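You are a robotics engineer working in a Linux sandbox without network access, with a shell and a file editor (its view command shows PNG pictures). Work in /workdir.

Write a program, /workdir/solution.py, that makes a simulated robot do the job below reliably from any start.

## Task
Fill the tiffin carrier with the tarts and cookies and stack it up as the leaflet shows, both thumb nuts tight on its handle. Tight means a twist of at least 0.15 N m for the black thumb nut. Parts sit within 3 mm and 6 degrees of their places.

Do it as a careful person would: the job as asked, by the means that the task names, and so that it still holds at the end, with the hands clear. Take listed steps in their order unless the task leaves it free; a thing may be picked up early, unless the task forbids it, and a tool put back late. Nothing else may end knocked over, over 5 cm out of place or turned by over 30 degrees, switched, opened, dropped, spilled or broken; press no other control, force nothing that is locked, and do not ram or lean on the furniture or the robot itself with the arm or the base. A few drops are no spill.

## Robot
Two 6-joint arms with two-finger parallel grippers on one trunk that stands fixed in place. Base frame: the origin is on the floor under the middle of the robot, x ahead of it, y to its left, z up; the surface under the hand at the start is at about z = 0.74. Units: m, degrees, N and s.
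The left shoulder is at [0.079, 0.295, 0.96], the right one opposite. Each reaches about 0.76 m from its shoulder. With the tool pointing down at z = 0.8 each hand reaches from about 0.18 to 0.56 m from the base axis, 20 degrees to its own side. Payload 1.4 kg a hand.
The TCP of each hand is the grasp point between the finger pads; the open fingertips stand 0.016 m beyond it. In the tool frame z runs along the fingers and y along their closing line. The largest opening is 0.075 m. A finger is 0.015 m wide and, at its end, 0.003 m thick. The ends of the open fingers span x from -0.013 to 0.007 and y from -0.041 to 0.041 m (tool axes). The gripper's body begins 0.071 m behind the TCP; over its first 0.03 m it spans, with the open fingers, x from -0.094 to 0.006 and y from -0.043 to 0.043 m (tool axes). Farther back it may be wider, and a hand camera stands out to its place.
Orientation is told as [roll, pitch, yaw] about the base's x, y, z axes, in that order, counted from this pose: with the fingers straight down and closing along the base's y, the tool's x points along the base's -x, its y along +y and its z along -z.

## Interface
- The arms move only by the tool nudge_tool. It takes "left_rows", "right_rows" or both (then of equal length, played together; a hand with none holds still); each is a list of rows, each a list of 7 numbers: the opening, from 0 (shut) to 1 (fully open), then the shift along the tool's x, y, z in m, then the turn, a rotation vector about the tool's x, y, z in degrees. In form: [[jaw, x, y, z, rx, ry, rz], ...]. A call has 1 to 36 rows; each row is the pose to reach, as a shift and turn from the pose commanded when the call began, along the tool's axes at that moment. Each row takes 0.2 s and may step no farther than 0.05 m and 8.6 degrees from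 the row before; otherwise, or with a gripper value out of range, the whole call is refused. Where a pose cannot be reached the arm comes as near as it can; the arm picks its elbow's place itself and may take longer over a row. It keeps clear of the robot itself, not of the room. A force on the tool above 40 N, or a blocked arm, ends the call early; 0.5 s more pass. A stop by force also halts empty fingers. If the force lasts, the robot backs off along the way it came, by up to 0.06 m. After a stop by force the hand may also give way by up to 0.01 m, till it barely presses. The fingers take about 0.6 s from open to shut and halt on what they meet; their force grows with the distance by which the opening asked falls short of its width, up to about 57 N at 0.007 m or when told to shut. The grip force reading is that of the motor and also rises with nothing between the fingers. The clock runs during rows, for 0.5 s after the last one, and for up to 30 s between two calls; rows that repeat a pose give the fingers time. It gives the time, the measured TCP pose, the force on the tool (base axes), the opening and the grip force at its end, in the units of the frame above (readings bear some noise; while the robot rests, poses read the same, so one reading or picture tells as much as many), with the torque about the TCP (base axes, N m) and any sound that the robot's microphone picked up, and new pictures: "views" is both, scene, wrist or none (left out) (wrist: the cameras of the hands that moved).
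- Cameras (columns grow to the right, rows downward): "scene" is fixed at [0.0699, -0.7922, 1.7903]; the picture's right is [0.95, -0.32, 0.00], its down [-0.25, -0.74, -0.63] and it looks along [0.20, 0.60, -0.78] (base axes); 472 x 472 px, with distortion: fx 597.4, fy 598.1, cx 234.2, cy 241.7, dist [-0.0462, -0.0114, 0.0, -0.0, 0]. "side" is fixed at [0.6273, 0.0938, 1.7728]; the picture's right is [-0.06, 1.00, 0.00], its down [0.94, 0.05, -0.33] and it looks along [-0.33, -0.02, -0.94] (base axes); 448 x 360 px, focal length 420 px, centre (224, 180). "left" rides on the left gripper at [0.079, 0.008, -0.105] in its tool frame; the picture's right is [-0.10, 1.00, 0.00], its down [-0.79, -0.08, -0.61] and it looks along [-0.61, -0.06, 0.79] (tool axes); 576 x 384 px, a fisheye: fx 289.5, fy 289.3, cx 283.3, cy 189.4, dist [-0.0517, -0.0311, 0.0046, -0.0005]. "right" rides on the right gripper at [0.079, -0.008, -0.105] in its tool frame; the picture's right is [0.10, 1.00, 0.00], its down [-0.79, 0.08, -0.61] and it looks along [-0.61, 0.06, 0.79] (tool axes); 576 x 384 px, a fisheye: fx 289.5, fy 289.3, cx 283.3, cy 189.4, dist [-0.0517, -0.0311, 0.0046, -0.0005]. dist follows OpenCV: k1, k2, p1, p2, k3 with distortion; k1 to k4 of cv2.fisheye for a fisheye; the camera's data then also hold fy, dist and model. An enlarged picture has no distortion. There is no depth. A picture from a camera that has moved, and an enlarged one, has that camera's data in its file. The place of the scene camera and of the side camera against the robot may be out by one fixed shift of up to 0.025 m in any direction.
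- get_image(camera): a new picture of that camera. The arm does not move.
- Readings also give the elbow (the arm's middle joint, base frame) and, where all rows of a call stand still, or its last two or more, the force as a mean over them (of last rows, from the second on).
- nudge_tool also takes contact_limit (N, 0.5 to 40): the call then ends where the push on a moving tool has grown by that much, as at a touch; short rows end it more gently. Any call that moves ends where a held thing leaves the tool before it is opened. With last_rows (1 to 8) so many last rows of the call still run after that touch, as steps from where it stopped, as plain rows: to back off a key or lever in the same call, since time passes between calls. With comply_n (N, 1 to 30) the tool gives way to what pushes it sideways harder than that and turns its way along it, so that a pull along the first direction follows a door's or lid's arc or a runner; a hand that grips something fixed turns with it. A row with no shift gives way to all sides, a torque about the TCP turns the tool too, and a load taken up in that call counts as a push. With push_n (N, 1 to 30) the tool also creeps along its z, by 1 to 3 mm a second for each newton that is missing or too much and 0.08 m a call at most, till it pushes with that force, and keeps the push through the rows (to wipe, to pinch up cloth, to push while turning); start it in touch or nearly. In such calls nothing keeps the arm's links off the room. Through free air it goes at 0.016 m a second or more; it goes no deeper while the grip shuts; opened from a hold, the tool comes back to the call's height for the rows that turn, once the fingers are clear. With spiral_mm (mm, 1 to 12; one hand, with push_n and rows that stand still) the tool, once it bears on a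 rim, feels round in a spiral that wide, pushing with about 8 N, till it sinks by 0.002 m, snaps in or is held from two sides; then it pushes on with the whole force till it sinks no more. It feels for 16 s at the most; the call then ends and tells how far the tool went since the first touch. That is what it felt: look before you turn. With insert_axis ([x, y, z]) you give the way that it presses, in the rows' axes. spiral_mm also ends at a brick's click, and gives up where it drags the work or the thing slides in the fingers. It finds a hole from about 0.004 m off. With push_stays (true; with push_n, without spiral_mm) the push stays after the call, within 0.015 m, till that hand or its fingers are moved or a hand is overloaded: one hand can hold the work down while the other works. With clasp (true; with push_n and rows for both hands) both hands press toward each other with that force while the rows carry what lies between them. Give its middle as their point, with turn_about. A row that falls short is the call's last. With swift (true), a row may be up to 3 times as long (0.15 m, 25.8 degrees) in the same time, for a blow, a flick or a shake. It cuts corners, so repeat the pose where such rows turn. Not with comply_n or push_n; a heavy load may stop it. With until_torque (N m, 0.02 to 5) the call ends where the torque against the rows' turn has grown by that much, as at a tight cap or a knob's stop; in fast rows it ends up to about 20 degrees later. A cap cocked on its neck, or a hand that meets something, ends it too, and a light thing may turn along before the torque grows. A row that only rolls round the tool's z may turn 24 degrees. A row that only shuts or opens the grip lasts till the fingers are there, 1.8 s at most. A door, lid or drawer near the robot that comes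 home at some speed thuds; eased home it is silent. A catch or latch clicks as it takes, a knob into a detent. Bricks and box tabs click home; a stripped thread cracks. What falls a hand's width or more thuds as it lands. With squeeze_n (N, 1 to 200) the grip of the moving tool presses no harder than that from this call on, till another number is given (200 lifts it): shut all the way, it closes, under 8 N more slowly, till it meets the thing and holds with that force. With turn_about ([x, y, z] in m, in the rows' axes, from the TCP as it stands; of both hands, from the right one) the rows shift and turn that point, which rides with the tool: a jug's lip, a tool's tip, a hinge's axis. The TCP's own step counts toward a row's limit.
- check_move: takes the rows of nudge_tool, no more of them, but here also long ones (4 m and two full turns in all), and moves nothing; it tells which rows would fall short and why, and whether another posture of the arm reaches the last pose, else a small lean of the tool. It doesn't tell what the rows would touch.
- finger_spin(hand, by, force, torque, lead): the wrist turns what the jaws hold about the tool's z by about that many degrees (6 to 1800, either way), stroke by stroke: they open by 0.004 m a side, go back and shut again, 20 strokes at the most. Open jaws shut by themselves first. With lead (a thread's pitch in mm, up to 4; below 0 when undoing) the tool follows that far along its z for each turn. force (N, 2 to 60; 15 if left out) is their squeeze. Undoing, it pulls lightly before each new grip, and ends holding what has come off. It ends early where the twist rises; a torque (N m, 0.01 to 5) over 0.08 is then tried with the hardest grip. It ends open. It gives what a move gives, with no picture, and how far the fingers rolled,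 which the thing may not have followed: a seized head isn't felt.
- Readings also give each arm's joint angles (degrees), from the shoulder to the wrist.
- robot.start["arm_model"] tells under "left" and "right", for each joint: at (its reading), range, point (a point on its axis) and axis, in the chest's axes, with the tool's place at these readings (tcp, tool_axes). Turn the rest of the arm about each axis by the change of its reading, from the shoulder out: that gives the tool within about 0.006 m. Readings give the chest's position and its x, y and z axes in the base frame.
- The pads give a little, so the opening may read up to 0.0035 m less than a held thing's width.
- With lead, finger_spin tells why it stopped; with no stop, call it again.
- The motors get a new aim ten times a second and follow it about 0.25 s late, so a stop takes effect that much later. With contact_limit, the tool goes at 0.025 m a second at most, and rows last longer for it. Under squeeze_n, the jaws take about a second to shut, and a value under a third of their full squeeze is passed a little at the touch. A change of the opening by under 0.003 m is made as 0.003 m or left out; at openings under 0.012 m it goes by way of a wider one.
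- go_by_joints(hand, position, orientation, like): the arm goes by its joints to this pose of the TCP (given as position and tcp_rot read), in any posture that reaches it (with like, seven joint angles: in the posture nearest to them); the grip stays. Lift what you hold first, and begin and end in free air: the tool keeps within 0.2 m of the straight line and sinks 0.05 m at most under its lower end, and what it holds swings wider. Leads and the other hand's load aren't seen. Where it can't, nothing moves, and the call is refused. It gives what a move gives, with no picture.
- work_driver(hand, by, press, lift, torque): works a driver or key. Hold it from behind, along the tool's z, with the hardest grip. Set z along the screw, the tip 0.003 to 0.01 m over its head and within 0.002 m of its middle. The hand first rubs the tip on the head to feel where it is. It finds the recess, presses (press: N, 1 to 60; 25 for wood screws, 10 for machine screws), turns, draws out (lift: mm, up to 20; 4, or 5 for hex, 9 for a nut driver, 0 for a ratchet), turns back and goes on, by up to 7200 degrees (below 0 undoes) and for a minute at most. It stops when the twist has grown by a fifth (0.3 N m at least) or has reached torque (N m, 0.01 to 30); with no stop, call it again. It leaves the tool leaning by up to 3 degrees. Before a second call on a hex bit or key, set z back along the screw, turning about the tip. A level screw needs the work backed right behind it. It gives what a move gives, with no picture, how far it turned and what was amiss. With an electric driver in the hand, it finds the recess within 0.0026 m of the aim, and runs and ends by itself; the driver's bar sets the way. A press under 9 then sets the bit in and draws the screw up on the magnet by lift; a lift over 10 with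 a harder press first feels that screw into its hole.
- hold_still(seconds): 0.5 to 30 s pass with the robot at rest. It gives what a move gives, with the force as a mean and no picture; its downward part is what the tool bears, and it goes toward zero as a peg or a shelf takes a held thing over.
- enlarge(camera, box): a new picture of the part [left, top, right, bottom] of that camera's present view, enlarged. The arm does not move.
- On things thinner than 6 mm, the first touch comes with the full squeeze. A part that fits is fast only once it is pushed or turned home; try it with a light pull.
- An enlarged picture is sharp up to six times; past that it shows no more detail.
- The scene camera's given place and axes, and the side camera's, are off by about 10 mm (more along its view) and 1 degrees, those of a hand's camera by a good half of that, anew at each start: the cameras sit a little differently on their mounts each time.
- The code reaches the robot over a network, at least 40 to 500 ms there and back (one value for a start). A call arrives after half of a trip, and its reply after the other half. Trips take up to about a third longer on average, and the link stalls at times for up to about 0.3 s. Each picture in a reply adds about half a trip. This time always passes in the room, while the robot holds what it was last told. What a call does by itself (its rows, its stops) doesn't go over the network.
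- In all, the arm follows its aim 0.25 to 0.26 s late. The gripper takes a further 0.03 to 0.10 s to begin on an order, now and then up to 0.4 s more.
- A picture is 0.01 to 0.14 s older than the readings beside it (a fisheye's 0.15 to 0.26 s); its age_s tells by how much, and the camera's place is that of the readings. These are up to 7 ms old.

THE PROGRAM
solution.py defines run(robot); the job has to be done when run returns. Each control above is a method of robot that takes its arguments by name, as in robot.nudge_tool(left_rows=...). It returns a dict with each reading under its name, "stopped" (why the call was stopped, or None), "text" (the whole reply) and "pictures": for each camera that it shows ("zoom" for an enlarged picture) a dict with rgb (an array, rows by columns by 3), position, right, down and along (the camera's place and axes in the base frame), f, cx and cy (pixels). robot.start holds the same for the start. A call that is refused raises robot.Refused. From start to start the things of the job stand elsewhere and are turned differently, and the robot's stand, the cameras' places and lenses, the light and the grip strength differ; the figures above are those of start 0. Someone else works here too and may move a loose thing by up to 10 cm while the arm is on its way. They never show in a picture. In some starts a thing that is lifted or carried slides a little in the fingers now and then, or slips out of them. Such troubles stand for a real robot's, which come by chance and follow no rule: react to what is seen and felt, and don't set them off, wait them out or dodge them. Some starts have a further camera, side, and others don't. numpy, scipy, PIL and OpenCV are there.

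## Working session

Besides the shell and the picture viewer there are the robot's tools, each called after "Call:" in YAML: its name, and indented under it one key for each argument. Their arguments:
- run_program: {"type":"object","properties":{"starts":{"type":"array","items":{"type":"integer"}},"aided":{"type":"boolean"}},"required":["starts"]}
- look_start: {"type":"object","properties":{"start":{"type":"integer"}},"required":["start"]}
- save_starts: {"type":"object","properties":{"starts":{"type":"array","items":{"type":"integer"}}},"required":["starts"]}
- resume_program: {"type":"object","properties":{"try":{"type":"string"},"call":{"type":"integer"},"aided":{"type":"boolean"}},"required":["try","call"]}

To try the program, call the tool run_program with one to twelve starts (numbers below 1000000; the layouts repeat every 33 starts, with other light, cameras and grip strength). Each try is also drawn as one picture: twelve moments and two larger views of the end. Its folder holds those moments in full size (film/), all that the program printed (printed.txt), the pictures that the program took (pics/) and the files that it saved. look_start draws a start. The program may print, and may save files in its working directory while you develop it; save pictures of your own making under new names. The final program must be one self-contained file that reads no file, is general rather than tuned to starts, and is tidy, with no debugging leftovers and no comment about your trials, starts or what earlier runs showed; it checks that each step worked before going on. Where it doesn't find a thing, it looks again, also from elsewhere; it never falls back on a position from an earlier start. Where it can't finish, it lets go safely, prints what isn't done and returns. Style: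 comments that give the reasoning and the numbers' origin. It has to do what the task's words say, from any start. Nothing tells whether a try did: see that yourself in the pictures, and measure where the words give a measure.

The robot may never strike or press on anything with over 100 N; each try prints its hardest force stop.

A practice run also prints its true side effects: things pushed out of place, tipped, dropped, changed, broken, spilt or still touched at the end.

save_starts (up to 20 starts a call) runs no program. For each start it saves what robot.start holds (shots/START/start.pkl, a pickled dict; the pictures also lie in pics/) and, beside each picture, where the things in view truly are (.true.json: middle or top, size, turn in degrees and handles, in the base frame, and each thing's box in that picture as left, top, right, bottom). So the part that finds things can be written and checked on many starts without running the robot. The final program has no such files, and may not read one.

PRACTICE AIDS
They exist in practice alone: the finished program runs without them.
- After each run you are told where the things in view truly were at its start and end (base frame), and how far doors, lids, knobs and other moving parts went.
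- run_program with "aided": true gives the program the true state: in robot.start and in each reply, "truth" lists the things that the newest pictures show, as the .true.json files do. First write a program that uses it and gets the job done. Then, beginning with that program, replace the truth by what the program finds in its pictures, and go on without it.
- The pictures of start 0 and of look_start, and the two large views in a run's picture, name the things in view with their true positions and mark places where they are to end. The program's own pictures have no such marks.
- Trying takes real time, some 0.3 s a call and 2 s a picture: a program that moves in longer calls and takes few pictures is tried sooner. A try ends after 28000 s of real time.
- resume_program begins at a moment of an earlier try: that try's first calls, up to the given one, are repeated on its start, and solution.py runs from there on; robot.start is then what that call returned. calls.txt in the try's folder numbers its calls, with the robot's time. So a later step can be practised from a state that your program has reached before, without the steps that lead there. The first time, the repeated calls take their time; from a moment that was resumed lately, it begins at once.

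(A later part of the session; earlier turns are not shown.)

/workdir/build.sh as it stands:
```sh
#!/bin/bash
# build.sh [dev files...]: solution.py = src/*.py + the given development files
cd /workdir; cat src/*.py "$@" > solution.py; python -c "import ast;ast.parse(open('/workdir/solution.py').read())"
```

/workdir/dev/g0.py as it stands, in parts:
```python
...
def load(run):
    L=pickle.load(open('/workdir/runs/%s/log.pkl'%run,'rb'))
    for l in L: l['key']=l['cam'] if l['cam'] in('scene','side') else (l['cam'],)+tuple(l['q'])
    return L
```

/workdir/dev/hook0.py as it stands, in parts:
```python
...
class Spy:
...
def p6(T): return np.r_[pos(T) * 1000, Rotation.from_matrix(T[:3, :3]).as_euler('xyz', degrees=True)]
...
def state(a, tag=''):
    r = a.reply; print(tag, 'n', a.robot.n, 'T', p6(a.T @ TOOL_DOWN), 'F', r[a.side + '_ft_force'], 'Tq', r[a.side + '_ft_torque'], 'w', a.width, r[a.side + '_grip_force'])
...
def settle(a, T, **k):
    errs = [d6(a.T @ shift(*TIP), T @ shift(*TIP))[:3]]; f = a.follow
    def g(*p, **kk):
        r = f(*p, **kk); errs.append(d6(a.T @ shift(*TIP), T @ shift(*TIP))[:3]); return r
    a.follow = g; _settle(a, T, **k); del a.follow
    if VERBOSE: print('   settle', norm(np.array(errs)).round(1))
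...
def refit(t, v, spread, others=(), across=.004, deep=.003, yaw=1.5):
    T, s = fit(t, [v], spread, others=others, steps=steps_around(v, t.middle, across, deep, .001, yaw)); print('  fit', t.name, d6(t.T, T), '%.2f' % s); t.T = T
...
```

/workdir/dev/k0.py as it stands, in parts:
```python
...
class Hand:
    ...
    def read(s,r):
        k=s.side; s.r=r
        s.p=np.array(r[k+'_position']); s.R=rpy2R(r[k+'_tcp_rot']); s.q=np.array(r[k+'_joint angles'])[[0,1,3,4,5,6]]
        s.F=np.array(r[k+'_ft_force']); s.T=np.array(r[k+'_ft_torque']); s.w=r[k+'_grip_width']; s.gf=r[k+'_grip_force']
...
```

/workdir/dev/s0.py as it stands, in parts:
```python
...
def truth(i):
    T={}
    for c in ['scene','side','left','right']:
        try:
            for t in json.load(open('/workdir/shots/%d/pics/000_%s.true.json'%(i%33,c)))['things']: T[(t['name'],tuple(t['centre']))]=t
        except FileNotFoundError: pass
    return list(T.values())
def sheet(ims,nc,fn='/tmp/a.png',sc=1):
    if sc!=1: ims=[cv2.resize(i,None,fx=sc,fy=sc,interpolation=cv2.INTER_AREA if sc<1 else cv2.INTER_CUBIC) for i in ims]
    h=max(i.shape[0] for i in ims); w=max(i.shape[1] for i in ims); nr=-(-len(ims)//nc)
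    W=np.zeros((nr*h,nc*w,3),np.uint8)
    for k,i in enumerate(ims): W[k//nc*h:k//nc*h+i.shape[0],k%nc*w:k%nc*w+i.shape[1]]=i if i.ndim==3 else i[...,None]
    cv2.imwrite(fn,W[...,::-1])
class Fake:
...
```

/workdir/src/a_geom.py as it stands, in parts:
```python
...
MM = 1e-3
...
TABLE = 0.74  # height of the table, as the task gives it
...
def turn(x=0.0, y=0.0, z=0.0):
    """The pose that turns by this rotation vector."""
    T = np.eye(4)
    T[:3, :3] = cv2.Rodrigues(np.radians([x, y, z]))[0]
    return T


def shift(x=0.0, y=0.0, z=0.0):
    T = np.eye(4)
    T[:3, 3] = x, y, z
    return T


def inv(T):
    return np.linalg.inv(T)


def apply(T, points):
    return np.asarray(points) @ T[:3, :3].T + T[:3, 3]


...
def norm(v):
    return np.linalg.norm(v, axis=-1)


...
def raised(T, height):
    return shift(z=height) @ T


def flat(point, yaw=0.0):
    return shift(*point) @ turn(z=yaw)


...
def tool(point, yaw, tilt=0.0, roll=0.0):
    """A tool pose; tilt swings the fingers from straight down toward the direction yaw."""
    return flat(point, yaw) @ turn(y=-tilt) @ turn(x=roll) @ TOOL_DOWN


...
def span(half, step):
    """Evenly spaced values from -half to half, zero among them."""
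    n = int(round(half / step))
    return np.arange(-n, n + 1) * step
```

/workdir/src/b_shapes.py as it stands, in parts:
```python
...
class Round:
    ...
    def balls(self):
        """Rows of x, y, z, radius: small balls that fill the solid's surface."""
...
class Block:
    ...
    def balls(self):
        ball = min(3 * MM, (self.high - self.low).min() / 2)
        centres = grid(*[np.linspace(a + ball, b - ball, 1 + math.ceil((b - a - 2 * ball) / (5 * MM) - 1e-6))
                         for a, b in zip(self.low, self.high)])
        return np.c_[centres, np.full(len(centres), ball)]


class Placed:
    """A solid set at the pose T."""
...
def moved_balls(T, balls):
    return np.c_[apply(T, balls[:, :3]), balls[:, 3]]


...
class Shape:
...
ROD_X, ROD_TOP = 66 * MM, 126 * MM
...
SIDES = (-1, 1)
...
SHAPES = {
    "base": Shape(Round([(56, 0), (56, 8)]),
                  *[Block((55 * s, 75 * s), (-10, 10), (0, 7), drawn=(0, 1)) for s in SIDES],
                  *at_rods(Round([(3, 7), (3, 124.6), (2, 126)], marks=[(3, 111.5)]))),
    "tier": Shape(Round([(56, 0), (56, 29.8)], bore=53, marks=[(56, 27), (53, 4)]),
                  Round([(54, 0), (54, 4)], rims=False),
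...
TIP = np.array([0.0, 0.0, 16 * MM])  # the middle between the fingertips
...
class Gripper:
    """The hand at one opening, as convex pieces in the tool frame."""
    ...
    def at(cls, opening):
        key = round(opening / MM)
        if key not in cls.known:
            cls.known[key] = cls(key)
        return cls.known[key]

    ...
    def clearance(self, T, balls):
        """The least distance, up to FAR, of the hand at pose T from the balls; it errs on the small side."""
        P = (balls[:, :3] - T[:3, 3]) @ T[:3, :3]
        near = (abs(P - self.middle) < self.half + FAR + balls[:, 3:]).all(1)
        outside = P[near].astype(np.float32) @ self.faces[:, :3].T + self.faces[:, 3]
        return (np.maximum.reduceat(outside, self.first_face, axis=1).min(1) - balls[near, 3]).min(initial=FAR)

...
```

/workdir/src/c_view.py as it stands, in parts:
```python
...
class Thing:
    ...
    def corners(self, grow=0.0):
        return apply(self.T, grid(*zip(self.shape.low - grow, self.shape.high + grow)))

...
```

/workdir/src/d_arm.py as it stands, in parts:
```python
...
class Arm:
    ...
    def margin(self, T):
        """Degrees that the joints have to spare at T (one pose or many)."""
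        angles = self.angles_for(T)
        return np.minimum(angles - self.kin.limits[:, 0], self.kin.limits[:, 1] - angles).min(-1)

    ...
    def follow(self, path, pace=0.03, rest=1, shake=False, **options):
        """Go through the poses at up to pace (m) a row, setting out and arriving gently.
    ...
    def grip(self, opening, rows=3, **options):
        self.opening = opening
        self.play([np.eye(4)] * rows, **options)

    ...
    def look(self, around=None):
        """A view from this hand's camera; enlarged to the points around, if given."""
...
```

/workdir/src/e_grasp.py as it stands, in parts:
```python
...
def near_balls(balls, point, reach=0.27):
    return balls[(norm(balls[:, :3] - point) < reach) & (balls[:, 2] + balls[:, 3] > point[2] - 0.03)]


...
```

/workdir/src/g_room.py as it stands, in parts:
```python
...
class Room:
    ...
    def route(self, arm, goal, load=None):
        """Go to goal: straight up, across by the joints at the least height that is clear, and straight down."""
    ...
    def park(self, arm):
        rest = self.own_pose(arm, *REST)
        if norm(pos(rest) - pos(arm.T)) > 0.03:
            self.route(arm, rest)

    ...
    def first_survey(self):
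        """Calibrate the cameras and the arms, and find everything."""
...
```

```bash
cd /workdir && cat dev/x6a.py dev/x9.py dev/x11.py dev/x13.py; cat shots/0/pics/*side*.true.json | head -c 2500; ls shots/0/pics
```

```text
VERBOSE = False
def nut_view(s, arm, t, tag, spread=(2,2,2,4,4,1), show=True):
    rod = apply(s.carrier.T, [[ROD_X*k, 0, .126] for k in SIDES]); rod = rod[norm(rod - t.middle).argmin()]
    v = arm.look(np.r_[box_of(t, .012), box_of(s.carrier)])
    for th, sp, o, kw in ((s.carrier, [4, 4, 4, .7, .7, 1.5], [t], (.005, .006, .001, 3)), (t, spread, [s.carrier], (.004, .003, .001, 0))):
        th.T, th.sup = fit(th, [v], np.array(sp) * [MM, MM, MM, 1, 1, 1], others=o, steps=steps_around(v, th.middle, *kw))
    if show: s.shot(v, [t, s.carrier], tag)
    print(tag, arm.robot.n, 'rel', p6(inv(s.carrier.T) @ t.T)[:5], 'car', p6(s.carrier.T)[[0, 1, 2, 5]], '%.2f %.2f' % (s.carrier.sup, t.sup), 'in hand', (pos(inv(arm.T) @ t.T @ shift(z=.0115)) * 1000))
def at_nut(point, yaw, tilt): return tool(point + [0, 0, .0115], yaw, tilt) @ shift(z=4 * MM - TIP[2])
def stroke(arm, point, ya, yb, tilt, squeeze, drop=0, **kw):
    n = math.ceil(abs(ya - yb) / 8); H = [arm.kin.forward(arm.angles_for(at_nut(point - [0, 0, drop * k / n], y, tilt))) for k, y in enumerate(np.linspace(ya, yb, n + 1))]
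    arm.opening = 0; arm.play([np.eye(4)] + [inv(H[0]) @ T for T in H[1:] + H[-1:]], squeeze_n=squeeze, **kw)
    r = arm.reply; tq = np.array(r[arm.side + '_ft_torque']); F = r[arm.side + '_ft_force']
    print('  turned to %.1f' % heading(-arm.T[:3, 0]), 'tz %.3f t6 %.3f' % (tq[2], tq @ arm.read[:3, 2]), 'F', F, 'w', arm.width, r[arm.side + '_grip_force'], 'off', d6(at_nut(point, yb, tilt) @ shift(z=.012), arm.T @ shift(z=.012))[:3])
    arm.opening = .032; arm.play([np.eye(4)] + [inv(H[-1]) @ raised(T, -drop * k / n) for k, T in enumerate(H[-2::-1] + H[:1])])
def at_nut(point, yaw, tilt): return tool(point + [0, 0, .0115], yaw, tilt) @ shift(z=6.5 * MM - TIP[2])
def turning(s, arm, seat, balls):
    best = (0,)
    hand = Gripper.at(.031); yaws = np.arange(-180, 180, 5); B = near_balls(balls, seat); B = B[norm(B[:, :2] - seat[:2]) > .013]
    for tilt in TILTS:
        P = np.array([at_nut(seat, y, tilt) for y in yaws]); ok = np.minimum(arm.margin(P), arm.margin(raised(P, .025))) > 4
        ok = [o and hand.clearance(T, B) > .004 for o, T in zip(ok, P)]; run = 0
        for y, o in zip(yaws, ok):
            run = run + 1 if o else 0
            if min(run, 25) - tilt / 10 > best[0]: best = (min(run, 25) - tilt / 10, tilt, y, y - 5 * (min(run, 25) - 1))
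    return best
def sway(arm, d, radius, rows=20):
    T = arm.T; q = arm.kin.forward
    P = [shift(*d * min(1, (k + 1) / 3)) @ shift(r * math.cos(k * 1.1), r * math.sin(k * 1.1)) @ T for k, r in enumerate(radius * np.r_[0, 0, .6, np.linspace(1, .15, rows - 4), 0])]
    arm.play([inv(q(arm.angles)) @ q(arm.angles_for(p)) for p in P])
def sway(arm, d, radius, rows=20):
    T = arm.T; q = arm.kin.forward
    P = [shift(*d * min(1, (k + 1) / 3)) @ shift(r * math.cos(k * 1.1), r * math.sin(k * 1.1)) @ T for k, r in enumerate(radius * np.r_[0, 0, .6, np.linspace(1, .15, rows - 4), 0])]
    arm.play([inv(q(arm.angles)) @ q(arm.angles_for(p)) for p in P])
def run(robot):
    s = load_lab(robot, '/workdir/runs/017_start0/s_k11.pkl', [('tier',.008),('tier',.038),('tier',.068),('lid',.098),('handle',.1055)])
    s.robot.n = 268; L, R = s.arms; arm = R; R.opening = 0; b = [t for t in s.loose if t.name == 'nut'][0]
    s.carrier.T = flat([.4426, .0543, .7414], -88.5)
    rod = lambda z: apply(s.carrier.T, [ROD_X, 0, z])
    b.T = flat(apply(arm.T, [.001, .0005, .011]) - [0, 0, .0115]); held = inv(arm.T) @ b.T; P1 = tool([0, 0, 0], 30, 20)
    rng = np.random.default_rng(1); import io, contextlib
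    def see():
        nonlocal held
        b.T = arm.T @ held
        with contextlib.redirect_stdout(io.StringIO()): nut_view(s, arm, b, 'over', (2, 2, 2, .5, .5, 1), show=False)
        held = inv(arm.T) @ b.T; return pos(b.T) - rod(.126)
    for trial in range(10):
        radius = (.003, .002)[trial % 2]; log = []
        see(); P = P1.copy(); P[:3, 3] += rod(.130) - pos(P @ held); arm.follow([P], rest=0, shake=True)
        d = see(); z = arm.T[2, 3]; log.append(d * 1000); total = -d[2] - .004
        sway(arm, -d + np.r_[rng.normal(0, .0007, 2), -.004], radius)
        for k in range(5):
            d = see(); log.append(d * 1000)
            if d[2] < -.0025: break
            sway(arm, -d * [1, 1, 0], radius)
        print(trial, radius, ' '.join('%.1f,%.1f,%.1f |' % tuple(x) for x in log), p6(s.carrier.T)[[0, 1, 5]])
        if trial < 9: sway(arm, np.array([0, 0, -total + .001]), 0, 6)
    sway(arm, np.array([0, 0, -.0085 - d[2] - .001]), .001, 10); print(see())
    s.loose.remove(b); s.loose.append(b); s.save('on'); print(s.robot.n)
def tighten(s, arm, t, y0, tilt, steps):
    p = pos(t.T); ys = y0 - np.r_[0, np.cumsum(steps)]
    H = [arm.kin.forward(arm.angles_for(at_nut(p, y, tilt))) for y in ys]; out = []
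    for k in range(1, len(H)):
        arm.play([inv(H[k - 1]) @ H[k]] * 2); r = arm.reply; tq = np.array(r[arm.side + '_ft_torque'])
        out.append('%d:%.1f %.2f %.2f' % (ys[k], heading(-arm.T[:3, 0]), tq[2], tq @ arm.read[:3, 2]))
    print(arm.side, ' | '.join(out))
def run(robot):
    s = load_lab(robot, '/workdir/runs/021_start0/s_k25.pkl', [('tier',.008),('tier',.038),('tier',.068),('lid',.098),('handle',.1055)])
    L, R = s.arms; a, b = s.loose[-2:]
    s.carrier.T = levelled(s.carrier.T); b.T = s.carrier.T @ shift(ROD_X, 0, .1113); a.T = s.carrier.T @ shift(-ROD_X, 0, .112)
    def there(arm, t, k, yaw, tilt):
        for _ in range(2):
            nut_view(s, arm, t, 'v', (.5, .5, 1, .5, .5, 1)); t.T = s.carrier.T @ shift(k * ROD_X, 0, .1115); t.T = levelled(t.T); arm.follow([at_nut(pos(t.T), yaw, tilt)], pace=.01, shake=True)
    R.follow([at_nut(pos(b.T), y, 30) for y in (115, 105, 95, 85)], shake=True); there(R, b, 1, 85, 30)
    L.opening = .034; s.route(L, raised(at_nut(pos(a.T), -55, 30), .02)); there(L, a, -1, -55, 30)
    L.grip(0, squeeze_n=200); state(L); R.grip(0, squeeze_n=200); state(R)
    tighten(s, R, b, 85, 30, [3] * 16)
    R.grip(.034); R.follow([at_nut(pos(b.T), y, 30) for y in (45, 55, 65, 75, 85)], shake=True); there(R, b, 1, 85, 30); R.grip(0)
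    s.save('held')
    for k in range(8):
        tighten(s, L, a, -55, 30, [10] * 4); L.grip(.034); L.follow([at_nut(pos(a.T), y, 30) for y in (-85, -75, -65, -55)], shake=True); L.grip(0)
    nut_view(s, L, a, 'v', (.5, .5, 1, .5, .5, 1))
VERBOSE = False
_vo = Arm.view_of
def view_of(a, p, w):
    v = _vo(a, p, w); v.picture = p; v.w = w; return v
Arm.view_of = view_of
def run(robot):
    R = Room(Spy(robot)); t0 = time.time(); pics, views = R.first_survey()
    D = dict(start=robot.start, pics=[(a.side, None, p) for a, p in pics], cal=[(a.errors, a.mount, a.table_tint) for a in R.arms], things=[(t.name, t.kind, t.T, t.doubt) for t in R.things()], close=[], board=R.board)
    pickle.dump((robot.start, D['pics']), open('survey.pkl', 'wb')); log = []
    for arm in R.arms[::-1]:
        R.park(R.other(arm)); arm.opening = .041
        for t in R.loose:
            if t.kind not in ('pastry', 'nut') or t.doubt > .7: continue
            B = near_balls(R.balls(t), pos(t.T)); opts = []
            for a in R.arms:
                for g in GRASPS['pastry'][1::3]:
                    c, P = best_pose(a, t.T @ ROUND @ g.T, g.opening, B, .05); opts.append((c + g.cost, a, P))
            c, a, P = min(opts, key=lambda o: o[0])
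            if a is not arm or c > 50: continue
            try: R.route(arm, raised(P, .045))
            except Failed as e: print(e); continue
            v = arm.look(t.corners(.012)); D['close'].append((arm.side, v.picture, v.w, t.name, t.T, t.doubt))
        cells = GROUND[R.bare][::20]; B = R.balls(); free = [xy for xy in cells if norm(B[:, :2] - xy).min() > .04]
        want = np.array([.36, .15 if arm.side == 'left' else -.05]); xy = min(free, key=lambda p: norm(p - want))
        cs = [best_pose(arm, flat([*xy, TABLE + .004]) @ ROUND @ tool([0, 0, 0], 0, tl) @ shift(*-TIP), .002, near_balls(B, np.r_[xy, TABLE]), .05) + (tl,) for tl in (10, 20, 30)]
        c, P, tl = min(cs, key=lambda c: c[0])
        if c < 20:
            arm.opening = 0.0; R.route(arm, raised(P, .03)); arm.follow([raised(P, .004)], pace=.008, shake=True); z = []
            for k in range(8):
                arm.play([inv(arm.T) @ raised(arm.T, -.0025)]); z.append((Gripper.at(0).lowest(arm.T) - TABLE) * 1000)
            log.append('%s tilt %d %s' % (arm.side, tl, np.array(z).round(1))); arm.follow([raised(arm.T, .05)])
    pickle.dump(D, open('close.pkl', 'wb')); print('\n'.join(log)); print(len(D['close']), len(pics), '%.0f s' % (time.time() - t0))
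{"time_s": 0.0, "things": [{"name": "tiffin carrier base", "centre": [0.44, 0.05, 0.803], "size": [0.15, 0.11, 0.126], "yaw": -90.0, "tilt": 0, "foot_top_z": [0.74, 0.866], "box": [171, 221, 235, 267]}, {"name": "green tiffin tier", "centre": [0.304, 0.433, 0.755], "size": [0.149, 0.11, 0.03], "yaw": 18.0, "tilt": 0, "foot_top_z": [0.74, 0.77], "box": [336, 169, 385, 226]}, {"name": "baked pineapple tart", "centre": [0.394, -0.184, 0.759], "size": [0.029, 0.029, 0.021], "yaw": 106.0, "tilt": 0, "foot_top_z": [0.748, 0.769], "box": [104, 212, 117, 224]}, {"name": "baked pineapple tart", "centre": [0.228, -0.188, 0.751], "size": [0.029, 0.029, 0.021], "yaw": -98.0, "tilt": 0, "foot_top_z": [0.74, 0.761]}, {"name": "baked pineapple tart", "centre": [0.243, 0.108, 0.751], "size": [0.029, 0.029, 0.021], "yaw": -37.0, "tilt": 0, "foot_top_z": [0.74, 0.761], "box": [227, 163, 238, 174]}, {"name": "baked pineapple tart", "centre": [0.553, -0.034, 0.751], "size": [0.029, 0.029, 0.021], "yaw": 155.0, "tilt": 0, "foot_top_z": [0.74, 0.761], "box": [159, 282, 171, 295]}, {"name": "yellow tiffin tier", "centre": [0.262, 0.234, 0.755], "size": [0.149, 0.11, 0.03], "yaw": -75.0, "tilt": 0, "foot_top_z": [0.74, 0.77], "box": [253, 156, 277, 189]}, {"name": "chocolate tart", "centre": [0.506, -0.097, 0.754], "size": [0.029, 0.029, 0.021], "yaw": -96.0, "tilt": 81, "foot_top_z": [0.734, 0.775], "box": [134, 260, 147, 272]}, {"name": "chocolate tart", "centre": [0.554, 0.081, 0.751], "size": [0.029, 0.029, 0.021], "yaw": -48.0, "tilt": 0, "foot_top_z": [0.74, 0.761], "box": [207, 285, 220, 298]}, {"name": "chocolate tart", "centre": [0.627, -0.234, 0.751], "size": [0.029, 0.029, 0.021], "yaw": 127.0, "tilt": 0, "foot_top_z": [0.74, 0.761], "box": [68, 309, 82, 323]}, {"name": "chocolate tart",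 "centre": [0.33, -0.331, 0.751], "size": [0.029, 0.029, 0.021], "yaw": -125.0, "tilt": 0, "foot_top_z": [0.74, 0.761], "box": [51, 185, 64, 197]}, {"name": "pink tiffin tier", "centre": [0.497, 0.372, 0.755], "size": [0.149, 0.11, 0.03], "yaw": 0.0, "tilt": 0, "foot_top_z": [0.74, 0.77], "box": [313, 242, 364, 307]}, {"name": "cashew cookie", "centre": [0.253, -0.009, 0.751], "size": [0.029, 0.029, 0.021], "yaw": 142.0, "tilt": 0, "foot_top_z": [0.74, 0.761], "box": [181, 164, 193, 176]}, {"name": "cashew cookie", "centre": [0.51, -0.17, 0.751], "size": [0.029, 0.029, 0.021], "yaw": 29.0, "tilt": 0, "foot_top_z": [0.74, 0.761], "box": [104, 260, 117, 273]}, {"name": "cashew cookie", "c000_left.json
000_left.png
000_left.true.json
000_right.json
000_right.png
000_right.true.json
000_scene.json
000_scene.png
000_scene.true.json
000_side.json
000_side.png
000_side.true.json
```

View /workdir/start0/pics/000_scene.png

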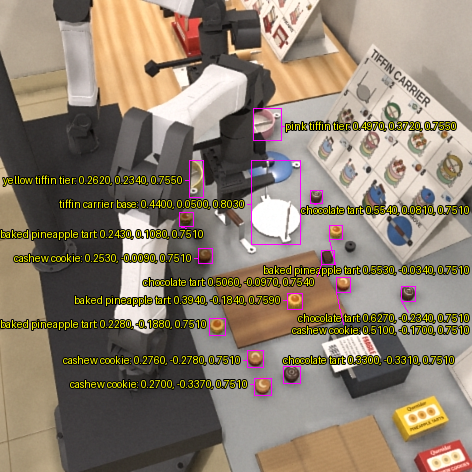

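```bash
cd /workdir && cat > /tmp/t.py <<'E'
exec(open('/workdir/dev/s0.py').read())
ims=[]
for i in [1,3,5,8,12,16,20,23,27,30,31,32]:
    st=pickle.load(open('/workdir/shots/%d/start.pkl'%i,'rb')); im=np.asarray(st['pictures']['scene']['rgb'])[0:300,240:472]; ims.append(im)
sheet(ims,6,sc=1.3)
E
OMP_NUM_THREADS=1 python /tmp/t.py
```

```text
(no output)
```

View /tmp/a.png

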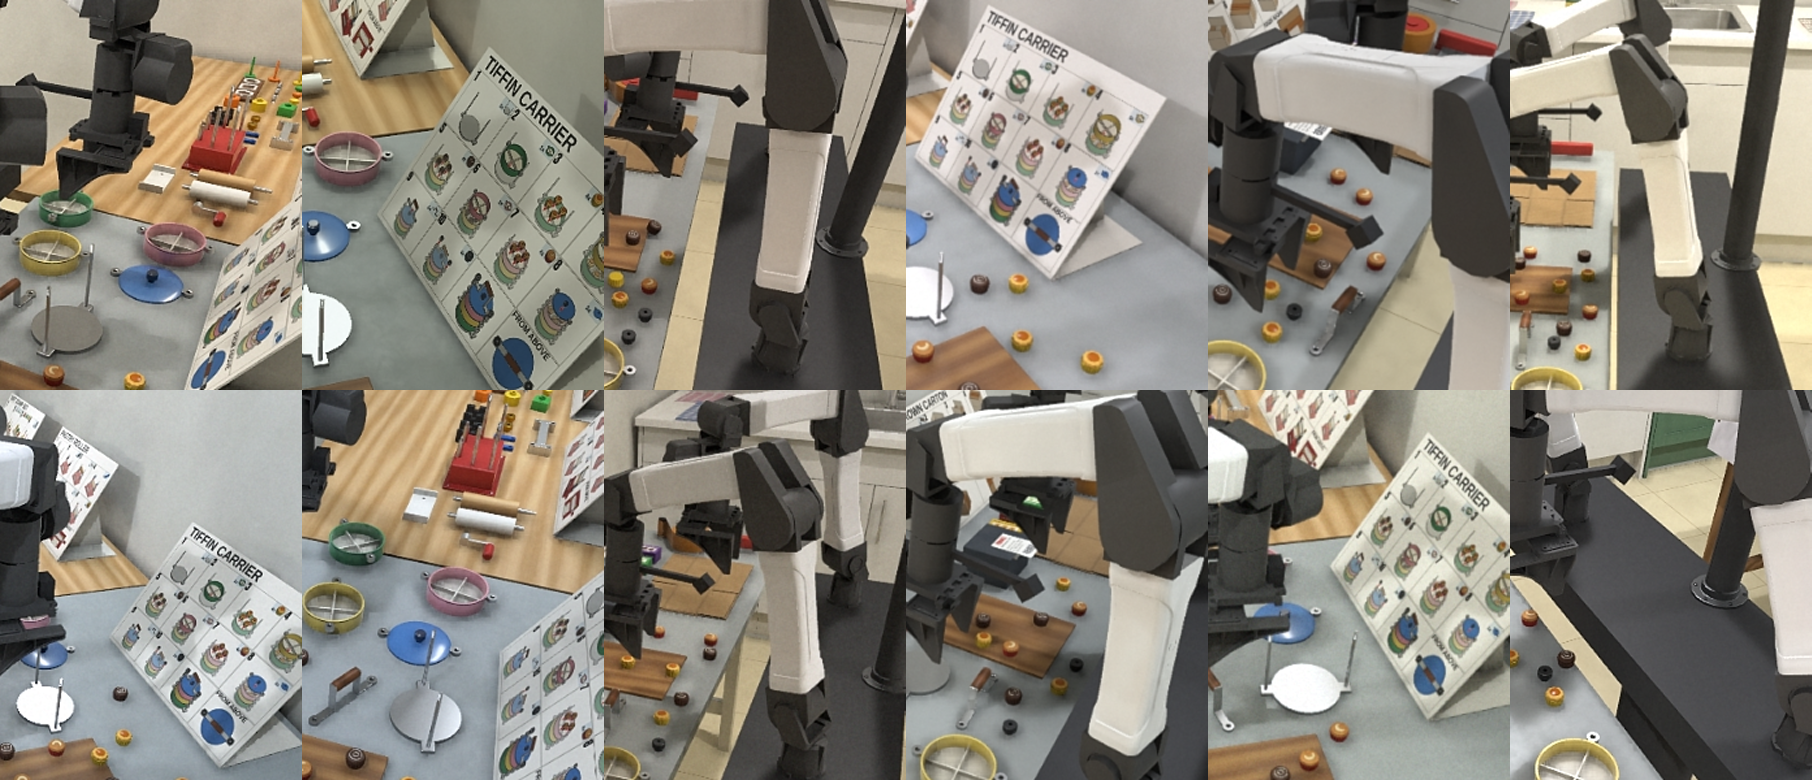

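```bash
cd /workdir && cat >> dev/s0.py <<'E'
NAMES = {'baked pineapple tart': 'pineapple', 'chocolate tart': 'chocolate', 'cashew cookie': 'cashew'}
def mock(i, cls=None):
    R = (cls or Room)(Fake(pickle.load(open('/workdir/shots/%d/start.pkl' % (i % 33), 'rb'))))
    for t in truth(i):
        if 'base' in t['name']: R.carrier = Thing('base', 'base', flat([*t['centre'][:2], TABLE], t['yaw']))
        elif 'tier' in t['name']: R.loose.append(Thing(t['name'].split()[0], 'tier', flat([*t['centre'][:2], TABLE], t['yaw'])))
        elif t['name'] in NAMES: R.loose.append(Thing(NAMES[t['name']], 'pastry', flat([*t['centre'][:2], t['centre'][2] - .0107]))); R.loose[-1].tilt = t['tilt']
    return R
def stacked_shape(n):
    parts = [('tier', .008), ('tier', .038), ('tier', .068), ('lid', .0975), ('handle', .1055)][:n]
    return Shape(*SHAPES['base'].solids, *[Placed(x, shift(z=z)) for k, z in parts for x in SHAPES[k].solids])
E
cat > /tmp/t.py <<'E'
exec(open('/workdir/dev/s0.py').read())
def at_nut(point, yaw, tilt): return tool(point + [0, 0, .0115], yaw, tilt) @ shift(z=7.5 * MM - TIP[2])
sh=stacked_shape(5); hand=Gripper.at(.031); yaws=np.arange(-200,200,5)
R=mock(0); print(R.arms[0].kin.limits.T)
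# clearance in the carrier frame, rod +x
seat=np.array([ROD_X,0,.1113]); B=np.r_[sh.balls, moved_balls(shift(-ROD_X,0,.1113),SHAPES['nut'].balls)]; B=B[norm(B[:,:2]-seat[:2])>.013]; B=B[B[:,2]>.07]
for tilt in (0,10,20,30,40,50,60):
    print(tilt,' '.join('%d'%round(1000*hand.clearance(at_nut(seat,y,tilt),B)) for y in range(-180,181,10)))
for i in range(33):
    R=mock(i); R.carrier.shape=sh; out=[]
    for k in SIDES:
        p=apply(R.carrier.T,[k*ROD_X,0,.1113]); B=near_balls(R.carrier.balls(),p); B=B[norm(B[:,:2]-p[:2])>.013]
        for arm in R.arms:
            best=(0,0,0,0,0)
            for tilt in (0,10,20,30,40,50,60):
                P=np.array([at_nut(p,y,tilt) for y in yaws]); ok=np.minimum(arm.margin(P),arm.margin(raised(P,.025)))>4
                ok=[o and hand.clearance(T,B)>.003 for o,T in zip(ok,P)]; run=0
                for y,o in zip(yaws,ok):
                    run=run+1 if o else 0
                    if min(run,25)-tilt/10>best[0]: best=(min(run,25)-tilt/10,tilt,y,y-5*(run-1),5*(run-1))
            out.append('%s t%d %4d..%4d (%3d)'%(arm.side[0],*best[1:]))
    print(i,p6(R.carrier.T)[[0,1,5]].round(),' | '.join(out))
E
OMP_NUM_THREADS=1 python /tmp/t.py
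```

```text
[[-148.  -88.   28.  -88.    2. -118.]
 [ 173.  118.  175.   88.  178.  118.]]
0 7 -1 -6 -10 -8 -6 -2 2 4 5 5 4 6 6 6 6 6 6 9 6 6 6 6 6 6 4 5 5 4 2 -2 -6 -8 -10 -6 -1 7
10 8 2 -2 -5 -5 -4 0 3 5 5 4 2 3 5 5 5 7 8 9 8 7 5 5 5 3 2 4 5 5 3 0 -4 -5 -5 -2 2 8
20 10 9 7 3 1 1 2 5 5 4 3 0 0 -1 4 7 9 10 11 10 9 7 4 -1 0 0 3 4 5 5 2 1 1 3 7 9 10
30 12 11 10 9 7 5 5 4 3 3 4 0 -2 -3 -3 1 4 6 9 6 4 1 -3 -3 -2 0 4 3 3 4 5 5 7 9 10 11 12
40 12 11 10 9 8 6 4 3 3 4 3 1 -3 -6 -8 -6 -4 1 7 1 -4 -6 -8 -6 -3 1 3 4 3 3 4 6 8 9 10 11 12
50 12 11 10 8 7 5 3 3 4 3 3 1 -2 -6 -9 -10 -7 -2 -2 -2 -7 -10 -9 -6 -2 1 3 3 4 3 3 5 7 8 10 11 12
60 11 10 9 7 5 4 3 4 4 4 5 3 -3 -6 -10 -12 -11 -6 -6 -6 -11 -12 -10 -6 -3 3 5 4 4 4 3 4 5 7 9 10 11
0 [440.  50. -90.] l t0   90.. -15 (105) | r t30   90..  70 ( 20) | l t10  -35..-115 ( 80) | r t30  120..   0 (120)
1 [414. 100. -95.] l t0   95.. -20 (115) | r t0    0..   0 (  0) | l t0  -35..-155 (120) | r t30  115..  -5 (120)
2 [513.  78. -93.] l t60   15..-100 (115) | r t0    0..   0 (  0) | l t30   30.. -15 ( 45) | r t60  100.. -20 (120)
3 [586. -12. -92.] l t60   15.. -85 (100) | r t60   15.. -15 ( 30) | l t60   10.. -20 ( 30) | r t60   90.. -20 (110)
4 [540. 100. -90.] l t30    0.. -95 ( 95) | r t0    0..   0 (  0) | l t60   40.. -15 ( 55) | r t60   95.. -15 (110)
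5 [487. 109.  -5.] l t30   25.. -95 (120) | r t60  100.. -20 (120) | l t20   15.. -45 ( 60) | r t0    0..   0 (  0)
6 [479.  98. -86.] l t0  100.. -10 (110) | r t0    0..   0 (  0) | l t20  -45..-110 ( 65) | r t60  105.. -15 (120)
7 [440.  60. -82.] l t30   -5..-125 (120) | r t60   25.. -15 ( 40) | l t10  -30..-110 ( 80) | r t50  120..   5 (115)
8 [538.  45. -89.] l t30   10.. -95 (105) | r t60   20.. -10 ( 30) | l t60   30.. -15 ( 45) | r t60  100.. -15 (115)
9 [484.  88. -92.] l t30    5..-115 (120) | r t0    0..   0 (  0) | l t20  -50..-110 ( 60) | r t50  110..  -5 (115)
10 [ 519.  -15. -103.] l t60    5..-100 (105) | r t60    5.. -25 ( 30) | l t60   20.. -30 ( 50) | r t30   95.. -25 (120)
11 [440. -50. -90.] l t30   -5..-125 (120) | r t10  115..  35 ( 80) | l t60   20.. -15 ( 35) | r t0   15.. -90 (105)
12 [604.  88. 160.] l t0    0..   0 (  0) | r t0    0..   0 (  0) | l t30   25.. -95 (120) | r t60   85.. -10 ( 95)
13 [505.  99. -78.] l t30    0..-110 (110) | r t60   30..  -5 ( 35) | l t20  -40.. -70 ( 30) | r t60  100..  -5 (105)
14 [492.   8.   4.] l t30   25.. -95 (120) | r t30   70.. -50 (120) | l t30    0.. -15 ( 15) | r t0    0..   0 (  0)
15 [503.  59. -92.] l t30   10..-110 (120) | r t0    0..   0 (  0) | l t60   35.. -20 ( 55) | r t60  100.. -20 (120)
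16 [456. 142.  21.] l t30   40.. -80 (120) | r t30  110.. -10 (120) | l t10   75.. -30 (105) | r t0    0..   0 (  0)
17 [537. -46. -91.] l t60   15..-100 (115) | r t60   15.. -30 ( 45) | l t60   10.. -20 ( 30) | r t30   95.. -10 (105)
18 [463.  -7. -94.] l t30    0..-120 (120) | r t30   95..  65 ( 30) | l t60   25.. -20 ( 45) | r t30  105.. -15 (120)
19 [461. -36. -91.] l t30    0..-120 (120) | r t20   95..  50 ( 45) | l t60   20.. -20 ( 40) | r t30  110.. -10 (120)
20 [433.  91. -92.] l t0   95.. -15 (110) | r t0    0..   0 (  0) | l t10  -40..-145 (105) | r t30  125..  10 (115)
21 [526.  66. -91.] l t30   10..-100 (110) | r t0    0..   0 (  0) | l t60   35.. -20 ( 55) | r t60  100.. -20 (120)
22 [466.  11. -96.] l t30    0..-120 (120) | r t30   85..  65 ( 20) | l t60   30.. -25 ( 55) | r t30  105.. -15 (120)
23 [622. 138. -75.] l t60   30.. -80 (110) | r t0    0..   0 (  0) | l t60   30..   0 ( 30) | r t60   60..   5 ( 55)
24 [468.   1. -92.] l t30    0..-120 (120) | r t60   15.. -25 ( 40) | l t60   30.. -20 ( 50) | r t30  120..  10 (110)
25 [438.   4. -98.] l t0   85.. -10 ( 95) | r t30  100..  60 ( 40) | l t20  -60..-105 ( 45) | r t30  100.. -20 (120)
26 [559. 100. -21.] l t30   10..-110 (120) | r t60   85.. -10 ( 95) | l t0    0..   0 (  0) | r t0    0..   0 (  0)
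27 [531. 140. -95.] l t30   -5.. -95 ( 90) | r t0    0..   0 (  0) | l t60   50.. -20 ( 70) | r t60  100.. -20 (120)
28 [461.  43. -97.] l t30    0..-120 (120) | r t60   10.. -20 ( 30) | l t20  -55..-110 ( 55) | r t30  120..   5 (115)
29 [443.   6.   9.] l t30   30.. -90 (120) | r t30   65.. -55 (120) | l t20    5.. -30 ( 35) | r t30   30.. -10 ( 40)
30 [449.  83. -86.] l t0   95.. -10 (105) | r t60   20.. -10 ( 30) | l t10  -35..-135 (100) | r t30  115..  -5 (120)
31 [500. -16.  -8.] l t30   10..-110 (120) | r t30   70.. -50 (120) | l t0    0..   0 (  0) | r t60   95..  65 ( 30)
32 [462. -57.  -8.] l t30   10..-110 (120) | r t30   55.. -65 (120) | l t0    0..   0 (  0) | r t20   30.. -25 ( 55)
```

```bash
cd /workdir && cat > dev/x14.py <<'E'
VERBOSE = False
def run(robot):
    R = Room(Spy(robot)); R.first_survey(); arm = R.arms[0]; R.park(R.arms[1]); c = R.carrier
    k = max(SIDES, key=lambda k: apply(c.T, [k * ROD_X, 0, 0])[1])
    G = np.array([c.T @ tool([k * ROD_X, 0, .105], yaw, 20) @ shift(z=.005 - TIP[2]) for yaw in (90, -90)])
    P = G[arm.margin(G).argmax()]; rel = inv(c.T) @ P; arm.opening = .03
    R.route(arm, raised(P, .05)); refit(c, arm.look(c.corners()), [.004] * 3 + [.7, .7, 1.5], across=.008, deep=.006); P = c.T @ rel
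    arm.follow([P], pace=.01, shake=True); arm.settle(P); arm.grip(0, rows=4); state(arm)
    arm.follow([raised(P, .012)], pace=.005)
    arm.follow([raised(shift(.02 * s, .052 * s) @ c.T @ turn(z=-60 * s) @ rel, .012) for s in np.linspace(0, 1, 8)], pace=.01)
    arm.follow([raised(arm.T, -.012)], pace=.004); arm.grip(.03); arm.follow([raised(arm.T, .06)]); R.park(arm)
E
./build.sh dev/hook0.py dev/x14.py
```

```text
(no output)
```

Call:
run_program:
  starts: [0]

```text
start 0: the program ran to its end; ended at 159 s after 45 calls; force stops 0; side effects: none; picture: runs/026_start0/film.png
truly, at the start (base frame, m): tiffin carrier base middle [0.44, 0.05, 0.803], turned -90.0 degrees; green tiffin tier middle [0.304, 0.433, 0.755], turned 18.0 degrees; baked pineapple tart middle [0.394, -0.184, 0.759], turned 106.0 degrees; baked pineapple tart middle [0.228, -0.188, 0.751], turned -98.0 degrees; baked pineapple tart middle [0.243, 0.108, 0.751], turned -37.0 degrees; baked pineapple tart middle [0.553, -0.034, 0.751], turned 155.0 degrees; yellow tiffin tier middle [0.262, 0.234, 0.755], turned -75.0 degrees; chocolate tart middle [0.506, -0.097, 0.754], turned -96.0 degrees; chocolate tart middle [0.554, 0.081, 0.751], turned -48.0 degrees; chocolate tart middle [0.627, -0.234, 0.751], turned 127.0 degrees; chocolate tart middle [0.33, -0.331, 0.751], turned -125.0 degrees; pink tiffin tier middle [0.497, 0.372, 0.755], turned 0.0 degrees; cashew cookie middle [0.253, -0.009, 0.751], turned 142.0 degrees; cashew cookie middle [0.51, -0.17, 0.751], turned 29.0 degrees; cashew cookie middle [0.276, -0.278, 0.751], turned 82.0 degrees; cashew cookie middle [0.27, -0.337, 0.751], turned -170.0 degrees
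truly, at the end (base frame, m): tiffin carrier base middle [0.463, 0.104, 0.803], turned -146.0 degrees; green tiffin tier middle [0.304, 0.433, 0.755], turned 18.0 degrees; baked pineapple tart middle [0.394, -0.184, 0.759], turned 106.0 degrees; baked pineapple tart middle [0.228, -0.188, 0.751], turned -98.0 degrees; baked pineapple tart middle [0.243, 0.108, 0.751], turned -37.0 degrees; baked pineapple tart middle [0.553, -0.034, 0.751], turned 155.0 degrees; yellow tiffin tier middle [0.262, 0.234, 0.755], turned -75.0 degrees; chocolate tart middle [0.506, -0.097, 0.754], turned -96.0 degrees; chocolate tart middle [0.554, 0.081, 0.751], turned -48.0 degrees; chocolate tart middle [0.627, -0.234, 0.751], turned 127.0 degrees; chocolate tart middle [0.33, -0.331, 0.751], turned -125.0 degrees; pink tiffin tier middle [0.497, 0.372, 0.755], turned 0.0 degrees; cashew cookie middle [0.253, -0.009, 0.751], turned 142.0 degrees; cashew cookie middle [0.51, -0.17, 0.751], turned 29.0 degrees; cashew cookie middle [0.276, -0.278, 0.751], turned 82.0 degrees; cashew cookie middle [0.27, -0.337, 0.751], turned -170.0 degrees
  fit base [-0.22 -0.43  1.49 -0.28 -0.14  0.4 ] 0.69
 n 39 T [435.05 115.64 857.2   -0.32 -20.1   -0.35] F [-0.3, 0.6, 0.4] Tq [-0.02, -0.06, 0.03] w 0.0056 56.8
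```

```bash
cd /workdir && cat > /tmp/t.py <<'E'
exec(open('/workdir/dev/s0.py').read())
def at_nut(yaw, tilt): return tool([ROD_X,0,.1113+.0115], yaw, tilt) @ shift(z=7.5 * MM - TIP[2])
sh=stacked_shape(5); hand=Gripper.at(.031); yaws=np.arange(0,360,5); R=mock(0)
seat=np.array([ROD_X,0,.1113]); B=sh.balls; B=B[norm(B[:,:2]-seat[:2])>.013]; B=B[B[:,2]>.07]
tab={}
for tilt in (30,35,40,45,50,60):
    P=np.array([at_nut(y,tilt) for y in yaws]); ok=np.array([hand.clearance(T,B)>.003 and apply(T,hand.corners)[:,0].min()>.008 for T in P]); tab[tilt]=P,ok
    print(tilt,''.join('#' if o else '.' for o in ok))
def best(arm,C,tilts):
    b=(0,0)
    for tilt in tilts:
        P,ok=tab[tilt]; ok=ok&(np.minimum(arm.margin(C@P),arm.margin(raised(C@P,.02)))>5); run=0
        for o in ok:
            run=run+1 if o else 0
            if 5*(run-1)>b[0]: b=(5*(run-1),tilt)
    return b
for tilts in ((40,),(40,50),(40,50,60)):
  for yaw in (0,-25,25):
    print('yaw',yaw,tilts,'   y=',span(.15,.05))
    for x in np.arange(.34,.63,.04):
        print('%.2f'%x,' '.join('%3d'%min(best(R.arms[0],flat([x,y,TABLE],90+yaw),tilts)[0],best(R.arms[1],flat([x,y,TABLE],-90+yaw),tilts)[0]) for y in span(.15,.05)))
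    if len(tilts)!=2: break
E
OMP_NUM_THREADS=1 python /tmp/t.py
```

```text
30 ................#.####............#####............####.#...............
35 .................####.#############################.####................
40 ..................#.#..###########################..#.#.................
45 .................###.#..#########################..#.###................
50 .................#######.#######################.#######................
60 .................#######################################................
yaw 0 (40,)    y= [-0.15 -0.1  -0.05  0.    0.05  0.1   0.15]
0.34  80  90 100 110 100  90  80
0.38  80  90 100 105 100  90  80
0.42  80  90  95 100  95  90  80
0.46  80  90  90  95  90  90  80
0.50  65  75  80  85  80  75  65
0.54  45  55  65  70  65  55  45
0.58   0  35  45  55  45  35   0
0.62   0   0  20  30  20   0   0
yaw 0 (40, 50)    y= [-0.15 -0.1  -0.05  0.    0.05  0.1   0.15]
0.34  80  90 100 110 100  90  80
0.38  80  90 100 105 100  90  80
0.42  80  90  95 100  95  90  80
0.46  80  90  90  95  90  90  80
0.50  65  75  80  85  80  75  65
0.54  50  55  65  70  65  55  50
0.58  35  45  50  55  50  45  35
0.62   0  25  35  35  35  25   0
yaw -25 (40, 50)    y= [-0.15 -0.1  -0.05  0.    0.05  0.1   0.15]
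0.34  85  85  85  80  75  65  60
0.38  70  75  80  80  75  65  60
0.42  60  65  70  70  70  65  60
0.46  40  55  60  60  60  60  55
0.50  30  35  45  50  50  50  45
0.54  30  30  30  35  35  35  35
0.58  20  30  30  30  30  30  30
0.62   0   0  30  30  30  30  30
yaw 25 (40, 50)    y= [-0.15 -0.1  -0.05  0.    0.05  0.1   0.15]
0.34  60  65  75  80  85  85  80
0.38  60  65  75  80  80  75  70
0.42  60  65  70  70  70  65  60
0.46  55  60  60  60  60  55  40
0.50  45  50  50  50  45  35  30
0.54  35  35  35  35  30  30  30
0.58  30  30  30  30  30  30  20
0.62  30  30  30  30  30   0   0
yaw 0 (40, 50, 60)    y= [-0.15 -0.1  -0.05  0.    0.05  0.1   0.15]
0.34  80 105 115 125 115 105  80
0.38  95 105 115 120 115 105  95
0.42 100 105 115 120 115 105 100
0.46 100 105 110 115 110 105 100
0.50  95 100 105 110 105 100  95
0.54  95 100 100 105 100 100  95
0.58  85  90  95  95  95  90  85
0.62  65  80  85  85  85  80  65
```

```bash
cd /workdir && cat > /tmp/t.py <<'E'
exec(open('/workdir/dev/s0.py').read())
for i in range(33):
    o=[(t['name'][:9],t['tilt'],t['centre']) for t in truth(i) if t['tilt']>3]
    if o: print(i,o)
E
OMP_NUM_THREADS=1 python /tmp/t.py; grep -h -o "stop[a-z]*[: ].\{0,140\}" runs/*/printed.txt | sed 's/[0-9.]\+/N/g' | sort | uniq -c | sort -rn | head; grep -h "nudge_tool\]" runs/*/printed.txt | sed 's/[0-9.]\+/N/g' | cut -c1-220 | sort | uniq -c | sort -rn | head -20
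```

```text
0 [('chocolate', 81, [0.506, -0.097, 0.754])]
2 [('baked pin', 81, [0.364, -0.214, 0.754])]
4 [('chocolate', 30, [0.386, -0.212, 0.756]), ('cashew co', 21, [0.326, -0.088, 0.755])]
5 [('baked pin', 180, [0.332, 0.077, 0.751]), ('chocolate', 24, [0.291, -0.107, 0.755]), ('cashew co', 27, [0.4, -0.154, 0.755])]
6 [('baked pin', 27, [0.523, -0.204, 0.755]), ('cashew co', 26, [0.547, -0.024, 0.755])]
7 [('chocolate', 81, [0.446, -0.047, 0.754])]
11 [('chocolate', 21, [0.5, -0.17, 0.755]), ('chocolate', 180, [0.324, -0.122, 0.751])]
14 [('cashew co', 27, [0.256, -0.109, 0.755])]
17 [('baked pin', 21, [0.566, -0.358, 0.754]), ('cashew co', 32, [0.479, -0.158, 0.756])]
19 [('baked pin', 30, [0.466, -0.155, 0.756])]
20 [('baked pin', 21, [0.257, -0.002, 0.754])]
22 [('cashew co', 81, [0.234, -0.265, 0.754])]
24 [('chocolate', 21, [0.289, -0.133, 0.754])]
26 [('baked pin', 30, [0.42, -0.007, 0.756]), ('chocolate', 26, [0.547, -0.026, 0.755])]
28 [('cashew co', 27, [0.497, -0.199, 0.755])]
      7 stops so far: N, the hardest at N N
      2 stops so far: N, the hardest at N N | stopped in row N (left hand): the arm was blocked; the commanded pose is now the measured one
      1 stops so far: N, the hardest at N N | stopped in row N (left hand): the force on the tool passed its limit at N N (the readings are from after 
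      1 stopped in row N (left hand): the held thing left the tool; the commanded pose is now the measured one
     57   [N nudge_tool] left joints allow a turn about the tool's z of: [N, -N]
      8   [N nudge_tool] left hand out of reach, approached as far as the arm can: row N (row N: the arm would meet the robot's body; short by N m and N degrees)
      7   [N nudge_tool] stops so far: N, the hardest at N N
      2   [N nudge_tool] stops so far: N, the hardest at N N | stopped in row N (left hand): the arm was blocked; the commanded pose is now the measured one
      1   [N nudge_tool] the right tool went since the first touch: [N, N, -N]
      1   [N nudge_tool] the right tool went since the first touch: [-N, N, -N]
      1   [N nudge_tool] stops so far: N, the hardest at N N | stopped in row N (left hand): the force on the tool passed its limit at N N (the readings are from after the stop); the commanded pose is now the measured one
      1   [N nudge_tool] stopped in row N (left hand): the held thing left the tool; the commanded pose is now the measured one
      1   [N nudge_tool] right joints allow a turn about the tool's z of: [N, -N]
      1   [N nudge_tool] heard: thud
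```

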